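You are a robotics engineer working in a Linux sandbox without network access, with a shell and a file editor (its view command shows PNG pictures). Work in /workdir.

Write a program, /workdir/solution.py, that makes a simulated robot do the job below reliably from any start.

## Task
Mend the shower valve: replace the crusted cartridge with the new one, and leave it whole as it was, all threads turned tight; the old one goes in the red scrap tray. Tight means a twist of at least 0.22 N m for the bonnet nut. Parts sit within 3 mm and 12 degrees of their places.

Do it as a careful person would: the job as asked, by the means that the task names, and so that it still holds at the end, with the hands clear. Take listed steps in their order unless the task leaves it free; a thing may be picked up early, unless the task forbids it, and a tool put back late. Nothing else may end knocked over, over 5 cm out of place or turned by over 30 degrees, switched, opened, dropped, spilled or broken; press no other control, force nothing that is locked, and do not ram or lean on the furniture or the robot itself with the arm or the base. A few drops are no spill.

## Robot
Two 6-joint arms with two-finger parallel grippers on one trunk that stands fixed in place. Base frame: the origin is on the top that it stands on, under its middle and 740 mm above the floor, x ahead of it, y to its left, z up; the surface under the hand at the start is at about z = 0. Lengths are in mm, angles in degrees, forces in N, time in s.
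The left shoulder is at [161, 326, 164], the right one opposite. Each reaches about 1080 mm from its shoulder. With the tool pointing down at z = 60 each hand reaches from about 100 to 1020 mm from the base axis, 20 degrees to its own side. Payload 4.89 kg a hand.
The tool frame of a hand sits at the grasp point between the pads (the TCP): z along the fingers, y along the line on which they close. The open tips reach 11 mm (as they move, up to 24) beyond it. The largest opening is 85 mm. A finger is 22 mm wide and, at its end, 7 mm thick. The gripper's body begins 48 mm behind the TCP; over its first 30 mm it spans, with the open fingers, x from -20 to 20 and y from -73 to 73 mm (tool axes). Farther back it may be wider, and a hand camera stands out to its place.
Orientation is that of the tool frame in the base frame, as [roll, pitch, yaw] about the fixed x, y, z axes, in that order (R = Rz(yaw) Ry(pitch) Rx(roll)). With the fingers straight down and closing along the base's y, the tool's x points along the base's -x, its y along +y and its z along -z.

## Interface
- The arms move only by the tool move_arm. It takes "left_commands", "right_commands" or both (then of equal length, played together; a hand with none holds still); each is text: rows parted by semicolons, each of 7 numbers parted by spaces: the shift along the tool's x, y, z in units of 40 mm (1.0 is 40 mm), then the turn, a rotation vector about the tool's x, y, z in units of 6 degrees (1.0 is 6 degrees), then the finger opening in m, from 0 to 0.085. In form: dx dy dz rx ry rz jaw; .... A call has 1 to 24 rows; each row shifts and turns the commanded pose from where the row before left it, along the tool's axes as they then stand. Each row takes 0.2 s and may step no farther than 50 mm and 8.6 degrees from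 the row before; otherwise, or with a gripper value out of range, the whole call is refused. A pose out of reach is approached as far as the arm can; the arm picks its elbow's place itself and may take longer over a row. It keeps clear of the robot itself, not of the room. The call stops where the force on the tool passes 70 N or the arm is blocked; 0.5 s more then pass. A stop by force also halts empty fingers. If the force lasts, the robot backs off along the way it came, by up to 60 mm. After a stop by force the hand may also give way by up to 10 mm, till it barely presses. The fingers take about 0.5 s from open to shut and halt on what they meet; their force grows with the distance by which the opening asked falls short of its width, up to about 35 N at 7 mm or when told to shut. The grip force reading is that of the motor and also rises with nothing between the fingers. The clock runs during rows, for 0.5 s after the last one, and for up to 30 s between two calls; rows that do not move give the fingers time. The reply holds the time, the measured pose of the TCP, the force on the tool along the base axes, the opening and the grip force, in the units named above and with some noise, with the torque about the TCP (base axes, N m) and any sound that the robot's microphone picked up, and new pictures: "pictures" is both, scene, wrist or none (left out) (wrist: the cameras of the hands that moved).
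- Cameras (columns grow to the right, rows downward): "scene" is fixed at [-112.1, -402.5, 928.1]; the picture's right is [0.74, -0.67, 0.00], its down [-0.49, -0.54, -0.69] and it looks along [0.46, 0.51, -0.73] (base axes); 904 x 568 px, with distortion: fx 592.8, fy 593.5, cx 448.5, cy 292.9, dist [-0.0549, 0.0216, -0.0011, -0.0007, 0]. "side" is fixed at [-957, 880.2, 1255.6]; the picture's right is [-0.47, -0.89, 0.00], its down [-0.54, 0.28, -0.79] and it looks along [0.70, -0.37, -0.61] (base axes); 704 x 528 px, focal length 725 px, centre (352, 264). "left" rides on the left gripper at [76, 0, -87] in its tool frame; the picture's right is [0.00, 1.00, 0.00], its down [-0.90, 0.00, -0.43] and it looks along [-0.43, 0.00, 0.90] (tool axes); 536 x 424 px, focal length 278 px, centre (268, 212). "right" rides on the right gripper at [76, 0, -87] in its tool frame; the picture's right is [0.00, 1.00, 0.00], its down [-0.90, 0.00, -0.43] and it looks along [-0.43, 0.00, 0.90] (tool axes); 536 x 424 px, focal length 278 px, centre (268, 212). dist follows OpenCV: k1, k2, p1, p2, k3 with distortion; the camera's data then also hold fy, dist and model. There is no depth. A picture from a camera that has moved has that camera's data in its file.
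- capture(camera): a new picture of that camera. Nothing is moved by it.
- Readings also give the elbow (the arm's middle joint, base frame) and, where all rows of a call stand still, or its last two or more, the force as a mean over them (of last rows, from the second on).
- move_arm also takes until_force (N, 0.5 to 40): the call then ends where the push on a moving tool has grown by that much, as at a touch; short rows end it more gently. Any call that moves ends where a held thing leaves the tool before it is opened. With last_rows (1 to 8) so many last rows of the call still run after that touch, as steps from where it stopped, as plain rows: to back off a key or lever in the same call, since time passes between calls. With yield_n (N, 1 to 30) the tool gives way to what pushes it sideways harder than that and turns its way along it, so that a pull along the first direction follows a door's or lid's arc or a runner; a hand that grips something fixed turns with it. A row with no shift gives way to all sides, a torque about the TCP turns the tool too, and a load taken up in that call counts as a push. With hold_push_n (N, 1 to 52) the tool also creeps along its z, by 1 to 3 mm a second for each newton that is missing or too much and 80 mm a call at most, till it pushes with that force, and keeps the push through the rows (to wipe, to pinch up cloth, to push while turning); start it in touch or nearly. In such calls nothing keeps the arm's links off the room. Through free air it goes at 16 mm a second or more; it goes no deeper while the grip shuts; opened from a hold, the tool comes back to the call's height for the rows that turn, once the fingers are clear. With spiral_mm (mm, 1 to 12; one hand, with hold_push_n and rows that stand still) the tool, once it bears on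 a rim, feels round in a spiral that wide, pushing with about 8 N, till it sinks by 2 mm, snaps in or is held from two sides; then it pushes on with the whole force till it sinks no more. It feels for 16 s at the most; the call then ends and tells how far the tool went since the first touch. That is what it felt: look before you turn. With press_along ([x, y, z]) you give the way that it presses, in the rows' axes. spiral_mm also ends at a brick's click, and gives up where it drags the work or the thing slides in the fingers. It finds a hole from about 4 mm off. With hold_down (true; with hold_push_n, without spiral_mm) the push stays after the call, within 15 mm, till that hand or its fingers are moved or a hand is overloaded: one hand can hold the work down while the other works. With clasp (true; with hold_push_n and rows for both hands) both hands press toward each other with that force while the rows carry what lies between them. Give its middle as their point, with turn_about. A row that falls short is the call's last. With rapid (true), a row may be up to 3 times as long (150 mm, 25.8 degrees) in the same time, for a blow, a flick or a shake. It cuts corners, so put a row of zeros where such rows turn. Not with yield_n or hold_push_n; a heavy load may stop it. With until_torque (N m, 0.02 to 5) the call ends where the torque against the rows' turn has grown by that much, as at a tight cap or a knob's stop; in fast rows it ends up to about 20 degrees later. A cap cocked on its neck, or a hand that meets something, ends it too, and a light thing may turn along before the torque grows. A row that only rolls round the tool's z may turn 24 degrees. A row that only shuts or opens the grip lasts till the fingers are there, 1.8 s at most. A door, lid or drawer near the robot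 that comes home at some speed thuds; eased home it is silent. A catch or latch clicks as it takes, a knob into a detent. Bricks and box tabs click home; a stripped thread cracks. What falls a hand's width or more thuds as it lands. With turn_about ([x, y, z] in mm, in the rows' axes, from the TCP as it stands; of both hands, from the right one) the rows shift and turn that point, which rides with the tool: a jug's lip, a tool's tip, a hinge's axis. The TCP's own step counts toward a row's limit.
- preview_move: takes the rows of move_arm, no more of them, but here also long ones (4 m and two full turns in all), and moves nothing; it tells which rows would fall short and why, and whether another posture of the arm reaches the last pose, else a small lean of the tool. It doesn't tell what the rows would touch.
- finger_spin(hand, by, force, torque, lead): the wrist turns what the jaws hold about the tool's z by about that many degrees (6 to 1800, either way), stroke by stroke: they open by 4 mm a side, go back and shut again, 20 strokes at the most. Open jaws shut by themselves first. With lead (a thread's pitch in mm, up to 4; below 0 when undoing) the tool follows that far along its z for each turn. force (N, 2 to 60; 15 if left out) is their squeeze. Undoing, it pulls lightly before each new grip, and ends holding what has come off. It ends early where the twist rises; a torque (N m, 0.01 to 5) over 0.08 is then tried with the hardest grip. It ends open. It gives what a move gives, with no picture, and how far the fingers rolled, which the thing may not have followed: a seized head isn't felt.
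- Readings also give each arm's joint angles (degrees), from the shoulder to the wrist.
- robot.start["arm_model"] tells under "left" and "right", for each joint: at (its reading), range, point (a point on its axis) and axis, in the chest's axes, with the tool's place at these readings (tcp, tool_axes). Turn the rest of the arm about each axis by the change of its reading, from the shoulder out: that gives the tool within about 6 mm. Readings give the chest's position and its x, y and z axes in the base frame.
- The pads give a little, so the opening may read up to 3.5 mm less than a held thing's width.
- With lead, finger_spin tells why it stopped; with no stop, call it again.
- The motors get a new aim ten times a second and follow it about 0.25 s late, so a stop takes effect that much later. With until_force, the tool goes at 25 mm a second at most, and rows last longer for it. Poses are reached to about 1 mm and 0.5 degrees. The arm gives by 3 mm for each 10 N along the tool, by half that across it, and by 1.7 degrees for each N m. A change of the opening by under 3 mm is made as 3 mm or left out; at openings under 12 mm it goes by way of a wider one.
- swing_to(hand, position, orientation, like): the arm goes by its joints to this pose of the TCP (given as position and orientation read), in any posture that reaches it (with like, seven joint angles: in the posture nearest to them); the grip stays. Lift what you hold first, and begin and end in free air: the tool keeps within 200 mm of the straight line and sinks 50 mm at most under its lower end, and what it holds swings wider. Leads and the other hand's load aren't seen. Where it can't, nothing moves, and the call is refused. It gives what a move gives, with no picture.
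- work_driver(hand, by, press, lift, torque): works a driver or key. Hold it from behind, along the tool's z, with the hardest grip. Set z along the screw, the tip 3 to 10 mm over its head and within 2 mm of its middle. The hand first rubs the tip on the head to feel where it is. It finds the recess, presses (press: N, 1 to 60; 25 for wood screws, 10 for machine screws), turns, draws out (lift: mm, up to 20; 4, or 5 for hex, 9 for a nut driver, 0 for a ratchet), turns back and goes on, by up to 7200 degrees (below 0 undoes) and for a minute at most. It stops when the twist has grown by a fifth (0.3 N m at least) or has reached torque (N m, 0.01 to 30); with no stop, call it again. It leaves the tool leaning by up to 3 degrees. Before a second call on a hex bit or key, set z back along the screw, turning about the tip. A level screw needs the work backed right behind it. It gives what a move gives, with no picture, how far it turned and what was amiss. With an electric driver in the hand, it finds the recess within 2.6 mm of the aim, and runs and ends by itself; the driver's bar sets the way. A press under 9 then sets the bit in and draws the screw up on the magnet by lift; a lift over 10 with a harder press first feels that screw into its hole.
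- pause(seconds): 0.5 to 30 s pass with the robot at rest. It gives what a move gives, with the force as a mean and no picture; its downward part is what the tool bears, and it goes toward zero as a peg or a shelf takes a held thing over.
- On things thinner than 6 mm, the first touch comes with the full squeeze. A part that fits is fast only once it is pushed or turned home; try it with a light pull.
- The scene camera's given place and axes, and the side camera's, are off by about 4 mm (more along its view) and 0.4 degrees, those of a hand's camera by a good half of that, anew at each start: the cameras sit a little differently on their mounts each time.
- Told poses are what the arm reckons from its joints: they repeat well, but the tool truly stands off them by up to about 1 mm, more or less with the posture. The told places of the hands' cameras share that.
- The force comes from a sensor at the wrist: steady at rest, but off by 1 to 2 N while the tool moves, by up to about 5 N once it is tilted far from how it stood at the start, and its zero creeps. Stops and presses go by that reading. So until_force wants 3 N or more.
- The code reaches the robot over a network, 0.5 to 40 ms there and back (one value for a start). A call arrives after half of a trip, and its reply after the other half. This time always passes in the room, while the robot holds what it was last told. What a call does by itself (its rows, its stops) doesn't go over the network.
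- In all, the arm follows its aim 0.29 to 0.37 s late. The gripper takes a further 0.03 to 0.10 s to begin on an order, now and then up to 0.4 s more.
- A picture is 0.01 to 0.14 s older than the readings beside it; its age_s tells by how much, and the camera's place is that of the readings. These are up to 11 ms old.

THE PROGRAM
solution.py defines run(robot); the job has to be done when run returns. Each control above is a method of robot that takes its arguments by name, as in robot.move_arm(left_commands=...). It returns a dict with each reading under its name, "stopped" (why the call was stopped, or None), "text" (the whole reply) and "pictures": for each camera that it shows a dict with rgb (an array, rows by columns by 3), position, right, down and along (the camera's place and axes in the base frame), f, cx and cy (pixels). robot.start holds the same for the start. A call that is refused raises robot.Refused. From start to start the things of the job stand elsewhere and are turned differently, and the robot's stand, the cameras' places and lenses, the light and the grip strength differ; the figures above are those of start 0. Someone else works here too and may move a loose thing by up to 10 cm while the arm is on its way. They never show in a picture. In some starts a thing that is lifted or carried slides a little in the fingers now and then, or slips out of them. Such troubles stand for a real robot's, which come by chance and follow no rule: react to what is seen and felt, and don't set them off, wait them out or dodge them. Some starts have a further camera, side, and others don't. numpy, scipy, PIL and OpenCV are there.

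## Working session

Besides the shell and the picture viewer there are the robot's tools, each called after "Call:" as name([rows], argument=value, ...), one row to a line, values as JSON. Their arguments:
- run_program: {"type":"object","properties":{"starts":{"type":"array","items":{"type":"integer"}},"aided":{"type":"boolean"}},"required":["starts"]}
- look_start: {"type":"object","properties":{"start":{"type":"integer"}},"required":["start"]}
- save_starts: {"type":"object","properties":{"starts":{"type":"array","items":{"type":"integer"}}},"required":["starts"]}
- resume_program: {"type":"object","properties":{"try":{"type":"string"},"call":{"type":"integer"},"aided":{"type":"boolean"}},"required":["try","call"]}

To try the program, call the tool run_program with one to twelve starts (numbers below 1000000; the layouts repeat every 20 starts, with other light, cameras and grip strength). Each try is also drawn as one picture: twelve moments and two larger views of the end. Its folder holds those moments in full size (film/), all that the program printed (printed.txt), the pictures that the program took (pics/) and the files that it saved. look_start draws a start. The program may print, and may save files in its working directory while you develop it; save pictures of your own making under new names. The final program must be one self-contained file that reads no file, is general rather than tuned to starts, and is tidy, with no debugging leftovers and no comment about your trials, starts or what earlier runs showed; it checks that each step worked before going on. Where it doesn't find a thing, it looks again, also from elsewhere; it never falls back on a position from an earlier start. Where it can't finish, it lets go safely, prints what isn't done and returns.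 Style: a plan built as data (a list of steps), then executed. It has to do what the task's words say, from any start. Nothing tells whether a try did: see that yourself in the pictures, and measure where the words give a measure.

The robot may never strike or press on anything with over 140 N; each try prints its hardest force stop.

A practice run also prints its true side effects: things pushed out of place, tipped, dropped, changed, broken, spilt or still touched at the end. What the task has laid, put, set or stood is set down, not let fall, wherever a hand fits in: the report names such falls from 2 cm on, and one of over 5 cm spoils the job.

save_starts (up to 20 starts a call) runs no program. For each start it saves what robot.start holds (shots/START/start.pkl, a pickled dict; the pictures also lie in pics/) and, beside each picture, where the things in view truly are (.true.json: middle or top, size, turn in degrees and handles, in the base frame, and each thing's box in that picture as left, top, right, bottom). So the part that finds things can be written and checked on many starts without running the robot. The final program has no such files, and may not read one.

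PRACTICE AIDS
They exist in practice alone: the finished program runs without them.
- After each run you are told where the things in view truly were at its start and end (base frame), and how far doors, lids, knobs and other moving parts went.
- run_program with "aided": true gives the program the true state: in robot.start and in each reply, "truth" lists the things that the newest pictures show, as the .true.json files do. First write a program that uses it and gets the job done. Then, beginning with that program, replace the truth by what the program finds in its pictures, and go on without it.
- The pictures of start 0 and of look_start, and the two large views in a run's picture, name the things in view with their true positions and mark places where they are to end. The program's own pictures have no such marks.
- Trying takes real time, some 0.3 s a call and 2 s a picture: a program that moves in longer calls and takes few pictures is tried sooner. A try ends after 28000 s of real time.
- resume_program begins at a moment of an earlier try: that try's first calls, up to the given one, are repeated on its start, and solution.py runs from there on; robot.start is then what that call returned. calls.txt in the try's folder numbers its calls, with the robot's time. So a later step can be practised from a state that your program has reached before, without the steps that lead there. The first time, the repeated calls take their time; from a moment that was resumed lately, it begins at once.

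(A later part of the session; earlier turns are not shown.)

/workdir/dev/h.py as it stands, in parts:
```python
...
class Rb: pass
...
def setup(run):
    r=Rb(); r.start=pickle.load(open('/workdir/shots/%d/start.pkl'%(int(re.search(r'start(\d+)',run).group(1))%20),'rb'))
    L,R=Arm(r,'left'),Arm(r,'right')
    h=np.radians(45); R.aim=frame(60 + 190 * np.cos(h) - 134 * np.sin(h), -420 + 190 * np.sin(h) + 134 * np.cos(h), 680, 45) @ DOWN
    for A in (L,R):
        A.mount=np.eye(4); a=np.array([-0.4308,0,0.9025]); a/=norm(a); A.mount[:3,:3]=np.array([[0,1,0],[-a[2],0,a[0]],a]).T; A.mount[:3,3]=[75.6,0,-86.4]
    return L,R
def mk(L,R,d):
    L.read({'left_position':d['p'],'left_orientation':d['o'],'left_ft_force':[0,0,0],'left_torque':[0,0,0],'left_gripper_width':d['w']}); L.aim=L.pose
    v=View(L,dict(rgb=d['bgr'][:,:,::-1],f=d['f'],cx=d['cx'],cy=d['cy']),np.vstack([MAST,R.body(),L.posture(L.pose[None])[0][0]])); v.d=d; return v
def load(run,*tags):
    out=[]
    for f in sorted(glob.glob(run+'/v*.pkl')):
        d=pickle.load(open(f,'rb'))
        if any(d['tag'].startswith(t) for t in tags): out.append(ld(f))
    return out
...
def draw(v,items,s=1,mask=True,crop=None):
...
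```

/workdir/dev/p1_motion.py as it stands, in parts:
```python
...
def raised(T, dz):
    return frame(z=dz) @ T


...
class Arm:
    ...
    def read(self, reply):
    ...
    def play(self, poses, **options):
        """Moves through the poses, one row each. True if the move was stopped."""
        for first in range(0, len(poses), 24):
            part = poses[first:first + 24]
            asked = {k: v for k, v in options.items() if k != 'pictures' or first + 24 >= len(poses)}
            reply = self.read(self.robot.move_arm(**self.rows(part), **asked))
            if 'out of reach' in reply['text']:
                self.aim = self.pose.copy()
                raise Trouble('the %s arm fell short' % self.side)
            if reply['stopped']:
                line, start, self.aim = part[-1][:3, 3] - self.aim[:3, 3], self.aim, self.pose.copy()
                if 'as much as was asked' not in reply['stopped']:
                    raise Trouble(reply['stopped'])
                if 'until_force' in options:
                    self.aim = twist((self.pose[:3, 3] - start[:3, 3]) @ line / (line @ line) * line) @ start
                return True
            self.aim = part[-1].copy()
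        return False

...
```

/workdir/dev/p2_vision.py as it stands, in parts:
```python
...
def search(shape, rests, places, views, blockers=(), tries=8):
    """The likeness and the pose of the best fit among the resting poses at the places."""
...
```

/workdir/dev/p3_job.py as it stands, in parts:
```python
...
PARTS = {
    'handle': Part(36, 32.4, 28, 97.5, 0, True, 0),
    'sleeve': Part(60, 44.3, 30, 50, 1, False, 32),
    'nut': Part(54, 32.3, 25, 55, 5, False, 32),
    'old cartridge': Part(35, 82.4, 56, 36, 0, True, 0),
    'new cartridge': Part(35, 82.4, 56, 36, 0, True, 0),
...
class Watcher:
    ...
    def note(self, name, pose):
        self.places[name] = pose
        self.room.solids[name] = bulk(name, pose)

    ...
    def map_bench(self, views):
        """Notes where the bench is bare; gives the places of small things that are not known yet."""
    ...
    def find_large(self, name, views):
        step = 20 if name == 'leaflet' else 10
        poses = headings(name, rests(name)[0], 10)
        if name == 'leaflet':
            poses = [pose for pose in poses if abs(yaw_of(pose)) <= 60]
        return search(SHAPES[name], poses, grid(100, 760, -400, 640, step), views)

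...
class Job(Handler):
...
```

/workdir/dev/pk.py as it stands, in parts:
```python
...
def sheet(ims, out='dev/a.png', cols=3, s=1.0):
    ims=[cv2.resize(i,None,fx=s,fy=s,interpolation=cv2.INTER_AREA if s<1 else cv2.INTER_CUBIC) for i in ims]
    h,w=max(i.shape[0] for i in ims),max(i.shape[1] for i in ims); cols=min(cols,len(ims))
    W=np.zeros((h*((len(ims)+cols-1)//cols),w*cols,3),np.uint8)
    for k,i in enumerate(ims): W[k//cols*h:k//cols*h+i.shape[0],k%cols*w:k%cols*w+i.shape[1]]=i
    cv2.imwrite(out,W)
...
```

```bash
            ends.append(start @ frame(yaw=way * 5 * np.cumprod(spare > 0).sum()))
        sweep, turned_by = wrap(yaw_of(ends[1]) - yaw_of(ends[0])), 0
        while sweep > 25 and turned_by < 2200:
            stroke = wrap(yaw_of(ends[1]) - yaw_of(arm.aim))
            turned_by += stroke
            rise = min(top, turned_by * PITCH / 360)
            arm.line(raised(ends[1], rise + 2))
            if not arm.line(raised(arm.aim, 6), 1, until_force=7):
                return
            arm.line(raised(ends[1], rise))
            arm.grip(part.width + 13)
            arm.line(raised(ends[0], rise))
            arm.trust_reading()
            arm.line(raised(ends[0], rise))
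            arm.grip(0)
        raise Trouble('the nut does not come off')

    def gauge(self):
        """Sees how the part sits in the fingers."""
        name, view = self.held, self.look()
        shape, pose = SHAPES[name], view.tool @ self.hold
        if self.arm.width < 4:
            raise Trouble('the %s has left the fingers' % name)
        kept, (score, seen) = held_pose(shape, pose, view)
        if max(kept, score) < LIKELY:
            raise Trouble('the %s is not to be seen between the fingers' % name)
        if score > kept + 0.05 and (norm(middle_of(name, seen) - middle_of(name, pose)) > 3.5
                                    or tilt_of(inv(pose) @ seen) > 4):
            self.hold, self.slid = inv(view.tool) @ seen, True
        return view

    def headroom(self, name, pose):
        """How far the part has to rise from the pose to be well above everything."""
        points = apply(pose, SHAPES[name].corners)
        rise = max(0.0, 22 - points[:, 2].min())
        while min(distance_to(shape, points + (0, 0, rise)).min() for shape in self.solids(name)) < 16:
            rise += 2
        return rise

    def lift(self):
        arm = self.arm
        for _ in range(4):
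            rise = self.headroom(self.held, arm.aim @ self.hold)
            if rise < 3:
                return
            if arm.line(raised(arm.aim, rise), 5, until_force=20):
                raise Trouble('the %s is stuck' % self.held)
            self.gauge()
        raise Trouble('the %s keeps sliding' % self.held)

    def set_down(self, goals):
        """Carries the held part to the best of the goals, lowers it until it rests there and lets go."""
        arm, name = self.arm, self.held
        merits = self.merits(name, goals, inv(self.hold), arm.width)
        load = apply(self.hold, SHAPES[name].corners[::7])
        for goal in (goals[k][1] for k in np.argsort(-merits)[:6] if merits[k] > -np.inf):
            over = raised(goal, self.headroom(name, goal))
            if self.on_valve(goal) and self.slid:
                raise Trouble('the %s has slid in the fingers' % name)
            if self.travel(over @ inv(self.hold), load):
                break
        else:
            raise OutOfReach('no way to set the %s down' % name)
        view = self.gauge()
        if self.in_tray(name, goal):
            self.room.solids[name] = bulk(name, arm.pose @ self.hold)
            try:
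                self.confirm('tray', view, 8)
            finally:
                del self.room.solids[name]
        arm.line(over @ inv(self.hold))
        if self.on_valve(goal):
            self.feel_home(goal)
        else:
            self.lower(goal[2, 3] - 6, 5)
            self.gauge()
            if (arm.pose @ self.hold)[2, 3] > goal[2, 3] + 8:
                self.room.solids['obstacle %d' % len(self.room.solids)] = [drum(twist(goal[:3, 3] * (1, 1, 0)), 30, 0, 20)]
                raise Trouble('something is in the way of the %s' % name)
        self.note(name, goal)
        self.release()

    def lower(self, height, force):
        arm = self.arm
        return arm.line(raised(arm.aim, height - (arm.aim @ self.hold)[2, 3]), 5, until_force=force)

    def feel_home(self, goal):
        """Lowers the part onto the valve; where it catches, gives way to the push and feels round."""
        arm, free = self.arm, self.arm.force
        for shift, turn in NUDGES:
            if self.slid:
                raise Trouble('the %s has slid in the fingers' % self.held)
            self.lower(goal[2, 3] - 5, 10)
            if (arm.pose @ self.hold)[2, 3] < goal[2, 3] + 3:
                return
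            self.gauge()
            arm.line(twist((arm.force - free) * (0.15, 0.15, 0) + (0, 0, 1.2)) @ arm.aim @ frame(shift, 0, 0, turn))
        raise Trouble('the %s does not go onto its seat' % self.held)

    def release(self):
        arm = self.arm
        if arm.jaw == 0:
            arm.grip(opening_for(arm.width))
        self.held = None
        arm.line(arm.aim @ frame(z=-STANDOFF), 10)

    def let_go(self):
        """After a mishap: sets down whatever is in the fingers and draws the hand back."""
        arm, name = self.arm, self.held
        arm.rest(5)
        if name and arm.width >= 4:
            try:
                self.gauge()
                self.lift()
                return self.set_down(self.parking(name))
            except Trouble:
                arm.rest(5)
        if name:
            if arm.width >= 4:
                balls = arm.balls(arm.aim[None], hand_balls(arm.width))[0]
                arm.line(raised(arm.aim, min(-1, 2 - (balls[:, 2] - balls[:, 3]).min())), 5, until_force=5)
            x, y, z = (arm.pose @ self.hold)[:3, 3]
            self.places[name] = frame(x, y, max(z, 0) * self.on_valve(frame(x, y)), yaw_of(arm.pose @ self.hold))
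        self.release()


# ---------------------------------------------------------------------------------------------
# The job. Each step looks first, does the next thing that is needed, and tells whether it is done.
# ---------------------------------------------------------------------------------------------

class Job(Handler):

    def get_ready(self):
        for arm in (self.arm, self.idle):
            arm.line(raised(arm.aim, max(0, TOUR_HEIGHT - arm.aim[2, 3])))
        self.arm, self.idle = self.room.arms[::-1]
        self.change_arms()
        return True

    def find(self, name):
        return self.locate(name) is not None

    def move(self, name, pose, goals=()):
        """Takes the part to one of the goals; where that cannot be done at once, to a better place on the bench."""
        choices = self.choose_grasps(name, pose, goals) if goals and tilt_of(pose) < 8 else []
        if not choices:
            goals = self.parking(name)
            choices = self.choose_grasps(name, pose, goals)
        self.take(name, pose, choices)
        self.set_down(goals)
        return False

    def take_off(self, name):
        pose = self.locate(name)
        return (tilt_of(pose) < 5 and pose[2, 3] < 2) or self.move(name, pose)

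    def scrap(self, name):
        tray, pose = self.locate('tray'), self.locate(name)
        return self.in_tray(name, pose) or self.move(name, pose, [
            (np.hypot(x, y) / 8, tray @ frame(x, y, TRAY_FLOOR, yaw))
            for x in (-40, -20, 0, 20, 40) for y in (-25, 0, 25) for yaw in range(0, 360, 30)])

    def put_on(self, name):
        part, pose = PARTS[name], self.locate(name)
        seat = raised(self.places['valve'], part.seat + part.proud)
        if not self.on_valve(pose):
            return self.move(name, pose, [(abs(yaw) / 10, seat @ frame(yaw=yaw))
                                          for yaw in ([0] if part.keyed else range(-180, 180, 30))])
        if tilt_of(pose) > 6 or pose[2, 3] > seat[2, 3] + 3 or (part.keyed and abs(yaw_of(inv(seat) @ pose)) > 9):
            return self.move(name, pose)
        if name == 'nut':
            self.tighten(pose)
        return abs(self.press(name, pose) - part.seat) < 2.5 or self.move(name, self.locate(name))

    def tighten(self, pose):
        arm = self.arm
        self.reach_round('nut', pose, self.choose_grasps('nut', pose, [(0, pose)]))
        for _ in range(8):
            reply = arm.read(self.robot.finger_spin(hand=arm.side, by=1800, force=20, lead=PITCH, torque=TWIST))
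            arm.aim, arm.jaw = arm.pose.copy(), opening_for(PARTS['nut'].width)
            height = max(arm.aim[2, 3], PARTS['nut'].seat + PARTS['nut'].grip)
            arm.line(frame(*pose[:2, 3], height, yaw_of(arm.aim)) @ DOWN)
            if 'rose to the torque' in (reply['stopped'] or '') and self.resists_twist():
                return self.release()
        raise Trouble('the nut does not come tight')

    def resists_twist(self):
        """Grips the nut anew and turns it on, slowly: whether it holds the full twist."""
        arm = self.arm
        arm.grip(0)
        tight = arm.play([arm.aim @ frame(yaw=0.25 * k) for k in range(1, 25)], until_torque=TWIST)
        arm.grip(opening_for(arm.width))
        return tight

    def press(self, name, pose):
        """Presses on the part's top with the finger tips, and gives the height of its foot as felt."""
        arm, part = self.arm, PARTS[name]
        reach = part.height + tip_depth(part.pressed_with)
        for grasp, _ in self.choose_grasps(name, pose, [(0, pose)])[:4]:
            over = raised(pose @ grasp, reach - part.grip + 35)
            arm.jaw = part.pressed_with
            if self.travel(over):
                arm.line(raised(over, -27))
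                arm.line(raised(over, -55), 5, until_force=32)
                foot = arm.pose[2, 3] - reach
                arm.line(over)
                return foot
        raise OutOfReach('no way to press on the %s' % name)

    def withdraw(self):
        self.arm.jaw = OPEN
        return bool(self.tour(TOURS[0]))


PLAN = [
    ('clear the idle arm away', Job.get_ready),
    ('find the valve and the scrap tray', Job.survey),
    ('find the new cartridge', Job.find, 'new cartridge'),
    ('take the handle off', Job.take_off, 'handle'),
    ('take the sleeve off', Job.take_off, 'sleeve'),
    ('unscrew the bonnet nut', Job.take_off, 'nut'),
    ('put the crusted cartridge in the scrap tray', Job.scrap, 'old cartridge'),
    ('put the new cartridge in', Job.put_on, 'new cartridge'),
    ('screw the bonnet nut on tight', Job.put_on, 'nut'),
    ('put the sleeve back', Job.put_on, 'sleeve'),
    ('put the handle back', Job.put_on, 'handle'),
    ('take the hands clear', Job.withdraw),
]
PASSES = 12


def recover(job, trouble):
    try:
        job.let_go()
        if isinstance(trouble, OutOfReach) and 'valve' in job.places:
            job.change_arms()
            job.calibrate()
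    except (Trouble, job.robot.Refused) as further:
        print('  and then:', further)


def carry_out(job, action, *what):
    for _ in range(PASSES):
        try:
            if action(job, *what):
                return True
        except (Trouble, job.robot.Refused) as trouble:
            print('  trouble:', trouble)
            recover(job, trouble)
    return False


def run(robot):
    job = Job(robot)
    for number, (label, *step) in enumerate(PLAN):
        print(label)
        if not carry_out(job, *step):
            print('NOT DONE:', '; '.join(label for label, *_ in PLAN[number:-1]))
            return
    print('the valve is mended')
EOF
cat >> dev/p2_vision.py <<'EOF'


def held_pose(shape, pose, view):
    """For a held part: its likeness near the given pose, and the likeness and pose of the best fit after a slide."""
    tool = view.tool

    def refined(pose, spread):
        pivot = twist(apply(pose, [shape.middle])[0] - tool[:3, 3]) @ tool
        pose = fit(shape, pose, [view], spread, pivot, reaches=(5, 3, 2, 1.5))
        return likeness(shape, pose, [view]), pose

    slides = grid(-9, 9, -16.5, 18, 1.5)[:, [0, 2, 1]] @ tool[:3, :3].T
    rough = []
    for swing in range(-18, 19, 6):
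        swung = tool @ twist((0, 0, 12), (0, swing, 0)) @ inv(tool) @ pose
        edges, colour, _ = match(shape, swung, [view], slides, most=120)
        scores = edges ** 0.6 * colour ** 0.4
        rough.append((scores.max(), twist(slides[scores.argmax()]) @ swung))
    fits = [refined(start, (3, 0.7, 3, 1, 6, 5)) for _, start in sorted(rough, key=lambda found: -found[0])[:3]]
    return refined(pose, (1.5, 0.5, 1.5, 0.3, 1.5, 3))[0], max(fits, key=lambda found: found[0])
EOF
cat > dev/log.py <<'EOF'

# ---- dev logging --------------------------------------------------------------------------------
import traceback, sys
TN={'handle':'lever handle','sleeve':'trim sleeve','nut':'bonnet nut','old cartridge':'crusted cartridge','new cartridge':'new cartridge','tray':'red scrap tray'}
def fmt(x):
    if isinstance(x,np.ndarray) and x.shape==(4,4): return '<%.1f %.1f %.1f y%.0f t%.0f>'%(*x[:3,3],yaw_of(x),tilt_of(x))
    if isinstance(x,np.ndarray): return str(x) if x.size<7 else 'arr'
    if isinstance(x,float): return '%.2f'%x
    if isinstance(x,tuple): return '('+', '.join(map(fmt,x))+')'
    if isinstance(x,list): return '[%d]'%len(x)
    if isinstance(x,View): return 'view'
    return str(x)
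def tr(job,name):
    t=job.robot.truth.get(TN.get(name))
    return '' if not t else 'TRUE %s y%s t%s'%(t.get('centre') or t.get('top'),wrap(t['yaw']+90),t.get('tilt'))
def trace(cls,meth,extra=None):
    f=getattr(cls,meth)
    def g(self,*a,**k):
        t=time.process_time(); c=self.robot.calls; old=self.robot.tag
        if meth in('locate','gauge','confirm','tour','calibrate'): self.robot.tag=meth+' '+(a[0] if a and isinstance(a[0],str) else str(getattr(self,'held','') or ''))
        try: r=f(self,*a,**k)
        except Trouble: print('    %s(%s) raised, calls %d-%d'%(meth,', '.join(map(fmt,a)),c,self.robot.calls), extra(self,a,None) if extra else ''); raise
        finally: self.robot.tag=old
        print('    %s(%s) -> %s  [c%d v%d %.1fs]'%(meth,', '.join(map(fmt,a)),fmt(r),self.robot.calls,self.robot.n,time.process_time()-t), extra(self,a,r) if extra else '')
        return r
    setattr(cls,meth,g)
trace(Watcher,'locate',lambda s,a,r:('mid %s '%middle_of(a[0],r) if r is not None else '')+tr(s,a[0]))
trace(Watcher,'recognise'); trace(Watcher,'find_large'); trace(Watcher,'change_arms')
trace(Watcher,'calibrate',lambda s,a,r:fmt(s.places['valve'])+' mount %s'%(s.arm.mount[:3,3]-[75.6,0,-86.4]))
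trace(Watcher,'map_bench',lambda s,a,r:[tuple(int(v) for v in p[:2]) for p in r])
trace(Handler,'choose_grasps',lambda s,a,r:r and 'tool '+fmt(a[1]@r[0][0]@DOWN)+' w%d'%r[0][1])
trace(Handler,'unscrew'); trace(Handler,'let_go')
trace(Handler,'lower',lambda s,a,r:'at '+fmt(s.arm.pose@s.hold)+' F %s'%s.arm.force)
trace(Job,'press',lambda s,a,r:tr(s,a[0])); trace(Job,'resists_twist',lambda s,a,r:tr(s,'nut'))
_held_pose=held_pose
def held_pose(shape,pose,view):
    kept,(score,seen)=r=_held_pose(shape,pose,view); D=inv(pose)@seen
    d=(apply(seen,[shape.middle])[0]-apply(pose,[shape.middle])[0])@view.tool[:3,:3]
    if kept<.75 or score>kept+.05: print('      held %.2f %.2f moved %s tilt %.1f w %.1f v%d'%(kept,score,d,tilt_of(D),view.arm.width,view.arm.robot.n), fmt(pose))
    return r
_look=Watcher.look
_gauge=Handler.gauge
def gauge(self):
    self.robot.tag='gauge '+self.held; return _gauge(self)
Handler.gauge=gauge
_confirm=Watcher.confirm
def confirm(self,name,view,within):
    score,pose=self.refit(name,self.places[name],[view],(2,2,.05,.05,.05,2)); d=norm(middle_of(name,pose)-middle_of(name,self.places[name]))
    if score<.72 or d>within*.6: print('      confirm %s %.2f %.1f v%d'%(name,score,d,self.robot.n),tr(self,name))
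    return _confirm(self,name,view,within)
Watcher.confirm=confirm
_travel=Watcher.travel
def travel(self,goal,load=None):
    t=time.process_time(); r=_travel(self,goal,load)
    if not r or time.process_time()-t>1.5: print('      travel',r,fmt(self.arm.aim@DOWN),'->',fmt(goal@DOWN),'%.1fs'%(time.process_time()-t))
    return r
Watcher.travel=travel
_run=run
def run(robot):
    robot=Spy(robot); t=time.process_time()
    try: _run(robot)
    except Exception: traceback.print_exc(file=sys.stdout)
    print('calls',robot.calls,'time',robot.time,'cpu %.0f'%(time.process_time()-t))
EOF
cat > dev/build.sh <<'EOF'
#!/bin/bash
cd /workdir; cat dev/p1_motion.py dev/p2_vision.py dev/p3_job.py > solution.py
for f in "$@"; do cat dev/$f.py >> solution.py; done
python3 -c "exec(open('solution.py').read())"
EOF
chmod +x dev/build.sh; dev/build.sh spy log
```

```text
(no output)
```

Call:
run_program(starts=[5], aided=true)

```text
start 5: the program ran to its end; ended at 1074 s after 550 calls; force stops 0; side effects: none; picture: runs/022_start5/film.png
truly, at the start (base frame, mm): new cartridge middle [375.0, -76.0, 41.0], turned -30.0 degrees; lever handle middle [281.0, 190.0, 113.0], turned -90.0 degrees; trim sleeve middle [310.0, 190.0, 72.0], turned -90.0 degrees; red scrap tray top [328.0, 459.0, 4.0], turned -72.0 degrees; scrap tray middle [328.0, 459.0, 15.0], turned -72.0 degrees; leaflet middle [604.0, 324.0, 133.0], turned -83.0 degrees; green coil middle [510.0, 731.0, 14.0], turned -173.0 degrees
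truly, at the end (base frame, mm): new cartridge middle [308.0, 190.0, 77.0], turned -90.0 degrees; lever handle middle [272.0, -24.0, 16.0], turned -90.0 degrees; bonnet nut middle [310.0, 190.0, 71.0], turned -142.0 degrees; trim sleeve middle [497.0, -1.0, 22.0], turned -95.0 degrees; crusted cartridge middle [328.0, 457.0, 45.0], turned 18.0 degrees; red scrap tray top [328.0, 459.0, 4.0], turned -72.0 degrees; scrap tray middle [328.0, 459.0, 15.0], turned -72.0 degrees; leaflet middle [604.0, 324.0, 133.0], turned -83.0 degrees
 rose to the torque asked for
    resists_twist() raised, calls 491-493 TRUE [310.0, 190.0, 71.0] y-52.0 t0
  trouble: stopped in row 12 (left hand): the torque grew by the amount asked; the commanded pose is now the measured one
    let_go() -> None  [c496 v123 0.0s] 
    recognise(nut, [309.67 190.45  53.71], [2]) -> (0.89, <310.0 190.4 53.9 y-0 t1>)  [c502 v125 0.0s] 
    locate(nut) -> <309.7 190.4 53.9 y0 t0>  [c502 v125 0.2s] mid [309.67 190.45  70.05] TRUE [310.0, 190.0, 71.0] y-52.0 t0
    choose_grasps(nut, <309.7 190.4 53.9 y0 t0>, [1]) -> [22]  [c502 v125 0.1s] tool <309.7 190.4 78.9 y-90 t0> w54
   [508 984s finger_spin] fingers rolled: 8.0 | strokes: 2 | stopped: the twist at the wrist rose to the torque asked for
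    resists_twist() raised, calls 509-511 TRUE [310.0, 190.0, 71.0] y-52.0 t0
  trouble: stopped in row 4 (left hand): the torque grew by the amount asked; the commanded pose is now the measured one
    let_go() -> None  [c514 v127 0.0s] 
    recognise(nut, [309.67 190.45  53.9 ], [2]) -> (0.88, <310.0 190.1 53.6 y0 t1>)  [c520 v129 0.0s] 
    locate(nut) -> <309.7 190.4 53.6 y0 t0>  [c520 v129 0.2s] mid [309.67 190.45  69.75] TRUE [310.0, 190.0, 71.0] y-52.0 t0
    choose_grasps(nut, <309.7 190.4 53.6 y0 t0>, [1]) -> [22]  [c520 v129 0.1s] tool <309.7 190.4 78.6 y-180 t0> w54
   [526 1027s finger_spin] fingers rolled: 0.0 | strokes: 2 | stopped: the twist at the wrist rose to the torque asked for
    resists_twist() raised, calls 527-529 TRUE [310.0, 190.0, 71.0] y-52.0 t0
  trouble: stopped in row 9 (left hand): the torque grew by the amount asked; the commanded pose is now the measured one
    let_go() -> None  [c532 v131 0.0s] 
    recognise(nut, [309.67 190.45  53.6 ], [2]) -> (0.89, <309.9 190.3 54.1 y2 t1>)  [c538 v133 0.0s] 
    locate(nut) -> <309.7 190.4 54.1 y0 t0>  [c538 v133 0.2s] mid [309.67 190.45  70.23] TRUE [310.0, 190.0, 71.0] y-52.0 t0
    choose_grasps(nut, <309.7 190.4 54.1 y0 t0>, [1]) -> [22]  [c538 v133 0.1s] tool <309.7 190.4 79.1 y-90 t0> w54
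   [544 1064s finger_spin] fingers rolled: 5.0 | strokes: 2 | stopped: the twist at the wrist rose to the torque asked for
    resists_twist() raised, calls 545-547 TRUE [310.0, 190.0, 71.0] y-52.0 t0
  trouble: stopped in row 6 (left hand): the torque grew by the amount asked; the commanded pose is now the measured one
    let_go() -> None  [c550 v135 0.0s] 
NOT DONE: screw the bonnet nut on tight; put the sleeve back; put the handle back
calls 550 time 1074.0 cpu 62
```

```bash
cd /workdir && head -120 runs/022_start5/printed.txt | cut -c1-200; sed -i "s/if 'as much as was asked' not in reply\['stopped'\]:/if 'asked' not in reply['stopped']:/" dev/p1_motion.py; dev/build.sh spy log
```

```text
clear the idle arm away
    change_arms() -> None  [c4 v0 0.0s] 
find the valve and the scrap tray
    find_large(valve, [4]) -> (0.68, <310.6 185.9 -2.2 y-180 t0>)  [c16 v4 3.3s] 
    find_large(tray, [4]) -> (0.65, <328.6 449.4 -0.8 y18 t0>)  [c16 v4 1.8s] 
    find_large(leaflet, [4]) -> (0.90, <508.9 309.3 -0.5 y7 t0>)  [c16 v4 0.5s] 
    calibrate([4]) -> [4]  [c28 v8 0.8s] <309.7 190.4 0.0 y-180 t0> mount [-0.92 -0.48  0.08]
    map_bench([4]) -> [17]  [c28 v8 0.2s] [(107, 376), (100, 474), (116, -387), (178, -349), (232, -320), (306, 521), (323, -350), (377, -79), (401, -331), (404, 492), (453, -362), (509, 324), (538, -
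find the new cartridge
    map_bench([4]) -> [14]  [c40 v12 0.2s] [(107, 375), (99, 473), (109, -374), (193, -352), (224, -330), (305, 521), (302, -352), (377, -80), (431, -364), (404, 492), (508, 329), (533, -348), (580, 5
    recognise(new cartridge, [508.62 329.72   0.  ], [2]) -> (0.40, <503.9 472.3 17.6 y90 t90>)  [c46 v14 4.0s] 
    recognise(new cartridge, [107.5 375.    0. ], [2]) -> (0.09, <239.6 356.1 17.6 y72 t90>)  [c52 v16 3.6s] 
    recognise(new cartridge, [377.94 -80.     0.  ], [2]) -> (0.81, <376.5 -73.3 -0.7 y-30 t0>)  [c58 v18 1.9s] 
    locate(new cartridge) -> <376.7 -73.2 -0.0 y-29 t0>  [c58 v18 10.8s] mid [375.11 -72.35  41.2 ] TRUE [375.0, -76.0, 41.0] y60.0 t0
take the handle off
    recognise(handle, [309.67 190.45  97.5 ], [2]) -> (0.92, <310.3 190.6 97.0 y0 t2>)  [c64 v20 0.0s] 
    locate(handle) -> <309.7 190.4 97.0 y0 t0>  [c64 v20 0.2s] mid [282.17 190.27 113.26] TRUE [281.0, 190.0, 113.0] y0.0 t2
    choose_grasps(handle, <309.7 190.4 97.0 y0 t0>, [480]) -> [8]  [c64 v20 1.2s] tool <309.7 190.4 125.0 y0 t0> w36
    lower(-6.00, 5) -> True  [c77 v24 0.0s] at <300.0 -23.6 -0.7 y0 t0> F [0.1 0.  1.4]
    recognise(handle, [299.5  -23.92   0.  ], [2]) -> (0.94, <300.0 -24.3 -1.2 y0 t2>)  [c86 v27 0.0s] 
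    locate(handle) -> <299.4 -23.6 -0.0 y1 t0>  [c86 v27 0.3s] mid [271.87 -23.91  16.3 ] TRUE [272.0, -24.0, 16.0] y0.0 t0
take the sleeve off
    recognise(sleeve, [309.67 190.45  50.  ], [2]) -> (0.96, <310.6 190.0 48.7 y0 t2>)  [c93 v29 0.0s] 
    locate(sleeve) -> <309.7 190.4 48.7 y0 t0>  [c93 v29 0.3s] mid [309.67 190.45  70.89] TRUE [310.0, 190.0, 72.0] y0.0 t0
    choose_grasps(sleeve, <309.7 190.4 48.7 y0 t0>, [180]) -> [22]  [c93 v29 1.3s] tool <309.7 190.4 78.7 y-180 t0> w60
   [100 162s move_arm] heard: pop
    lower(-6.00, 5) -> True  [c106 v33 0.0s] at <496.8 0.1 -1.8 y0 t0> F [0.5 0.3 1.8]
    recognise(sleeve, [496.   0.   0.], [2]) -> (0.96, <497.0 0.4 -1.6 y1 t0>)  [c115 v36 0.0s] 
    locate(sleeve) -> <497.3 0.5 -0.0 y1 t0>  [c115 v36 0.3s] mid [497.27   0.51  22.15] TRUE [497.0, -1.0, 22.0] y-5.0 t0
unscrew the bonnet nut
    recognise(nut, [309.67 190.45  55.  ], [2]) -> (0.89, <309.9 190.4 54.1 y-0 t1>)  [c121 v38 0.0s] 
    locate(nut) -> <309.7 190.4 54.1 y0 t0>  [c121 v38 0.2s] mid [309.67 190.45  70.27] TRUE [310.0, 190.0, 71.0] y0.0 t0
    choose_grasps(nut, <309.7 190.4 54.1 y0 t0>, [180]) -> [22]  [c121 v38 1.1s] tool <309.7 190.4 79.1 y-15 t0> w54
    unscrew(54.12) -> None  [c178 v40 0.2s] 
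    lower(-6.00, 5) -> True  [c185 v42 0.0s] at <464.1 112.0 -1.0 y-0 t0> F [0.4 0.3 1. ]
    recognise(nut, [464. 112.   0.], [2]) -> (0.89, <463.7 112.1 -1.2 y0 t0>)  [c194 v45 0.0s] 
    locate(nut) -> <463.6 112.4 -0.0 y-0 t0>  [c194 v45 0.3s] mid [463.6  112.39  16.15] TRUE [464.0, 111.0, 16.0] y-30.0 t0
put the crusted cartridge in the scrap tray
    recognise(tray, [328.61 449.43  -0.77], [2]) -> (0.73, <327.7 458.9 -2.2 y19 t1>)  [c201 v47 0.5s] 
    locate(tray) -> <326.9 458.7 -0.0 y18 t0>  [c201 v47 0.7s] mid [326.9  458.74  15.  ] TRUE [328.0, 459.0, 4.0] y18.0 tNone
    recognise(old cartridge, [309.67 190.45  36.  ], [2]) -> (0.91, <309.3 190.5 34.7 y0 t0>)  [c209 v49 0.0s] 
    locate(old cartridge) -> <309.7 190.4 34.7 y0 t0>  [c209 v49 0.3s] mid [307.92 190.44  75.88] TRUE [308.0, 190.0, 77.0] y0.0 t0
    choose_grasps(old cartridge, <309.7 190.4 34.7 y0 t0>, [180]) -> [8]  [c209 v49 1.2s] tool <309.7 190.4 90.7 y0 t0> w35
      confirm tray 0.62 1.1 v53 TRUE [328.0, 459.0, 4.0] y18.0 tNone
    lower(-2.00, 5) -> True  [c222 v53 0.0s] at <327.4 458.6 2.9 y108 t0> F [0.7 0.8 1.6]
    recognise(tray, [326.9  458.74  -0.  ], [2]) -> (0.71, <328.2 458.8 -5.0 y18 t2>)  [c231 v56 0.5s] 
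    locate(tray) -> <328.2 458.8 -5.0 y18 t2>  [c231 v56 0.7s] mid [327.73 458.62   9.97] TRUE [328.0, 459.0, 4.0] y18.0 tNone
    recognise(old cartridge, [326.9  458.74   4.  ], [2]) -> (0.89, <327.3 458.8 2.6 y108 t0>)  [c237 v58 0.1s] 
    locate(old cartridge) -> <327.3 458.8 2.6 y108 t0>  [c237 v58 0.3s] mid [327.72 457.12  43.78] TRUE [328.0, 457.0, 45.0] y108.0 t0
put the new cartridge in
    recognise(new cartridge, [376.65 -73.19  -0.  ], [2]) -> (0.76, <376.6 -73.4 -1.1 y-29 t0>)  [c244 v60 2.8s] 
    locate(new cartridge) -> <376.7 -73.6 -0.0 y-30 t0>  [c244 v60 3.2s] mid [375.2  -72.68  41.2 ] TRUE [375.0, -76.0, 41.0] y60.0 t0
    choose_grasps(new cartridge, <376.7 -73.6 -0.0 y-30 t0>, [1]) -> [7]  [c244 v60 0.0s] tool <376.7 -73.6 56.0 y-30 t0> w35
      held 0.62 0.59 moved [-6.05  0.67 15.52] tilt 0.7 w 38.7 v63 <377.0 -74.1 21.8 y-30 t0>
      held 0.66 0.66 moved [-5.58  1.08 10.3 ] tilt 5.1 w 38.7 v64 <309.5 190.2 81.5 y0 t0>
    lower(31.00, 10) -> True  [c257 v64 0.0s] at <310.2 189.2 43.7 y0 t0> F [ 0.7 -0.1  1.8]
      held 0.51 0.56 moved [-8.97  0.36 12.68] tilt 0.7 w 38.7 v65 <309.9 189.1 43.7 y0 t0>
  trouble: the new cartridge is not to be seen between the fingers
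      held 0.49 0.55 moved [-8.17  0.41 12.4 ] tilt 1.3 w 38.7 v66 <309.9 189.1 43.6 y0 t0>
    let_go() -> None  [c264 v66 0.2s] 
    recognise(new cartridge, [310.03 189.1   43.6 ], [2]) -> (0.68, <309.8 196.2 41.8 y1 t5>)  [c270 v68 5.0s] 
    locate(new cartridge) -> <309.8 196.2 41.8 y1 t5>  [c270 v68 5.2s] mid [307.85 192.39  82.77] TRUE [310.0, 190.0, 84.0] y90.0 t4
    choose_grasps(new cartridge, <309.8 196.2 41.8 y1 t5>, [120]) -> [8]  [c270 v68 0.5s] tool <309.5 191.1 97.5 y1 t5> w35
      confirm new cartridge 0.58 0.2 v69 TRUE [310.0, 190.0, 84.0] y90.0 t4
      confirm new cartridge 0.46 0.8 v70 TRUE [310.0, 190.0, 84.0] y90.0 t4
  trouble: the new cartridge is no longer where it was
    let_go() -> None  [c277 v70 0.0s] 
    recognise(new cartridge, [309.75 196.18  41.75], [2]) -> (0.76, <309.4 191.7 45.1 y90 t0>)  [c283 v72 4.7s] 
    locate(new cartridge) -> <309.7 190.4 45.1 y90 t0>  [c283 v72 5.0s] mid [309.67 188.7   86.34] TRUE [310.0, 190.0, 84.0] y90.0 t4
    choose_grasps(new cartridge, <309.7 190.4 45.1 y90 t0>, [120]) -> [10]  [c283 v72 0.6s] tool <309.7 190.4 101.1 y90 t0> w35
    lower(-6.00, 5) -> True  [c296 v76 0.0s] at <458.5 207.4 3.4 y0 t0> F [ 0.7 -0.2  1.6]
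    recognise(new cartridge, [457.75 208.01   0.  ], [2]) -> (0.84, <458.4 207.8 -1.1 y-1 t0>)  [c305 v79 4.8s] 
    locate(new cartridge) -> <458.2 207.7 -0.0 y-1 t0>  [c305 v79 5.1s] mid [456.48 207.7   41.2 ] TRUE [457.0, 207.0, 41.0] y-1.0 t0
    choose_grasps(new cartridge, <458.2 207.7 -0.0 y-1 t0>, [1]) -> [7]  [c305 v79 0.1s] tool <458.2 207.7 56.0 y-1 t0> w35
    lower(31.00, 10) -> True  [c318 v83 0.0s] at <309.5 190.3 35.9 y0 t0> F [ 0.9 -0.4  1.6]
    recognise(new cartridge, [309.67 190.45  36.  ], [2]) -> (0.88, <309.0 190.3 34.8 y1 t0>)  [c326 v85 0.0s] 
    locate(new cartridge) -> <309.7 190.4 34.8 y1 t0>  [c326 v85 0.2s] mid [307.92 190.43  76.03] TRUE [308.0, 190.0, 77.0] y0.0 t0
    choose_grasps(new cartridge, <309.7 190.4 34.8 y1 t0>, [1]) -> [8]  [c326 v85 0.0s] tool <309.7 190.4 90.8 y1 t0> w35
    press(new cartridge, <309.7 190.4 34.8 y1 t0>) -> 35.00  [c331 v85 0.1s] TRUE [308.0, 190.0, 77.0] y0.0 t0
screw the bonnet nut on tight
    recognise(nut, [463.6  112.39  -0.  ], [2]) -> (0.90, <463.8 112.3 -1.2 y-1 t0>)  [c337 v87 0.0s] 
    locate(nut) -> <463.7 112.0 -0.0 y-3 t0>  [c337 v87 0.3s] mid [463.69 111.96  16.15] TRUE [464.0, 111.0, 16.0] y-30.0 t0
    choose_grasps(nut, <463.7 112.0 -0.0 y-3 t0>, [12]) -> [22]  [c337 v87 0.3s] tool <463.7 112.0 25.0 y-18 t0> w54
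    lower(55.00, 10) -> True  [c350 v91 0.0s] at <309.9 190.5 60.4 y0 t0> F [ 0.2 -0.4  2.2]
    recognise(nut, [309.67 190.45  60.  ], [2]) -> (0.89, <310.0 191.0 59.5 y-1 t0>)  [c358 v93 0.0s] 
    locate(nut) -> <309.7 190.4 59.5 y0 t0>  [c358 v93 0.3s] mid [309.67 190.45  75.69] TRUE [310.0, 190.0, 76.0] y-28.0 t0
    choose_grasps(nut, <309.7 190.4 59.5 y0 t0>, [1]) -> [22]  [c358 v93 0.1s] tool <309.7 190.4 84.5 y60 t0> w54
   [364 674s finger_spin] fingers rolled: 1076.0 | strokes: 8 | stopped: the twist at the wrist rose to the torque asked for
    resists_twist() raised, calls 365-367 TRUE [310.0, 190.0, 71.0] y-44.0 t0
  trouble: stopped in row 9 (left hand): the torque grew by the amount asked; the commanded pose is now the measured one
    let_go() -> None  [c370 v95 0.0s] 
    recognise(nut, [309.67 190.45  59.54], [2]) -> (0.89, <309.9 190.5 54.3 y1 t1>)  [c376 v97 0.1s] 
    locate(nut) -> <309.7 190.4 54.3 y0 t0>  [c376 v97 0.3s] mid [309.67 190.45  70.41] TRUE [310.0, 190.0, 71.0] y-44.0 t0
    choose_grasps(nut, <309.7 190.4 54.3 y0 t0>, [1]) -> [22]  [c376 v97 0.2s] tool <309.7 190.4 79.3 y0 t0> w54
   [382 710s finger_spin] fingers rolled: 0.0 | strokes: 2 | stopped: the twist at the wrist rose to the torque asked for
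    resists_twist() raised, calls 383-385 TRUE [310.0, 190.0, 71.0] y-52.0 t0
  trouble: stopped in row 17 (left hand): the torque grew by the amount asked; the commanded pose is now the measured one
    let_go() -> None  [c388 v99 0.0s] 
    recognise(nut, [309.67 190.45  54.26], [2]) -> (0.90, <310.1 190.3 54.2 y2 t1>)  [c394 v101 0.1s] 
    locate(nut) -> <309.7 190.4 54.2 y0 t0>  [c394 v101 0.3s] mid [309.67 190.45  70.3 ] TRUE [310.0, 190.0, 71.0] y-52.0 t0
    choose_grasps(nut, <309.7 190.4 54.2 y0 t0>, [1]) -> [22]  [c394 v101 0.1s] tool <309.7 190.4 79.2 y-90 t0> w54
   [400 748s finger_spin] fingers rolled: 0.0 | strokes: 2 | stopped: the twist at the wrist rose to the torque asked for
    resists_twist() raised, calls 401-403 TRUE [310.0, 190.0, 71.0] y-52.0 t0
  trouble: stopped in row 8 (left hand): the torque grew by the amount asked; the commanded pose is now the measured one
    let_go() -> None  [c406 v103 0.0s] 
    recognise(nut, [309.67 190.45  54.15], [2]) -> (0.89, <309.6 190.0 53.8 y2 t1>)  [c412 v105 0.0s] 
    locate(nut) -> <309.7 190.4 53.8 y0 t0>  [c412 v105 0.3s] mid [309.67 190.45  69.92] TRUE [310.0, 190.0, 71.0] y-52.0 t0
    choose_grasps(nut, <309.7 190.4 53.8 y0 t0>, [1]) -> [22]  [c412 v105 0.1s] tool <309.7 190.4 78.8 y-180 t0> w54
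   [418 791s finger_spin] fingers rolled: 0.0 | strokes: 2 | stopped: the twist at the wrist rose to the torque asked for
    resists_twist() raised, calls 419-421 TRUE [310.0, 190.0, 71.0] y-52.0 t0
  trouble: stopped in row 8 (left hand): the torque grew by the amount asked; the commanded pose is now the measured one
    let_go() -> None  [c424 v107 0.0s] 
    recognise(nut, [309.67 190.45  53.77], [2]) -> (0.89, <309.9 190.3 54.0 y2 t1>)  [c430 v109 0.0s] 
    locate(nut) -> <309.7 190.4 54.0 y0 t0>  [c430 v109 0.3s] mid [309.67 190.45  70.17] TRUE [310.0, 190.0, 71.0] y-52.0 t0
    choose_grasps(nut, <309.7 190.4 54.0 y0 t0>, [1]) -> [22]  [c430 v109 0.1s] tool <309.7 190.4 79.0 y-90 t0> w54
   [436 827s finger_spin] fingers rolled: 6.0 | strokes: 2 | stopped: the twist at the wrist rose to the torque asked for
    resists_twist() raised, calls 437-439 TRUE [310.0, 190.0, 71.0] y-52.0 t0
  trouble: stopped in row 8 (left hand): the torque grew by the amount asked; the commanded pose is now the measured one
    let_go() -> None  [c442 v111 0.0s] 
    recognise(nut, [309.67 190.45  54.02], [2]) -> (0.89, <309.7 190.0 53.8 y1 t1>)  [c448 v113 0.0s] 
```

```bash
cd /workdir && cat > dev/h2.py <<'EOF'
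import pickle, glob, sys, time, re
exec(open('/workdir/dev/p1_motion.py').read()+open('/workdir/dev/p2_vision.py').read()+open('/workdir/dev/p3_job.py').read())
_src=open('/workdir/dev/h.py').read().split('\n',2)[2]; exec(_src)
def offjob(run):
    r=Rb(); r.start=pickle.load(open('/workdir/shots/%d/start.pkl'%(int(re.search(r'start(\d+)',run).group(1))%20),'rb'))
    J=Job(r); L,R=setup(run); J.arm,J.idle=L,R; J.room.arms=[L,R]; return J,L,R
def pics(run,*nums): return [ld(run+'/v%03d.pkl'%n) for n in nums]
EOF
cat > dev/t13.py <<'EOF'
exec(open('dev/h2.py').read())
run='runs/022_start5'; J,L,R=offjob(run)
vs=[mk(L,R,d) for d in pics(run,1,2,3,4)]
for n in('valve','tray','leaflet'): J.note(n,J.find_large(n,vs)[1])
for n in ('sleeve','handle'): J.note(n,raised(J.places['valve'],PARTS[n].seat))
b=J.map_bench(vs)
im=np.array([(0,0,255),(0,160,0),(60,60,60)],np.uint8)[J.bench][::-1,::-1]
im=cv2.resize(im,None,fx=3,fy=3,interpolation=0)
sheet([draw(v,[]) for v in vs]+[im],cols=3)
EOF
python3 dev/t13.py
```

```text
(no output)
```

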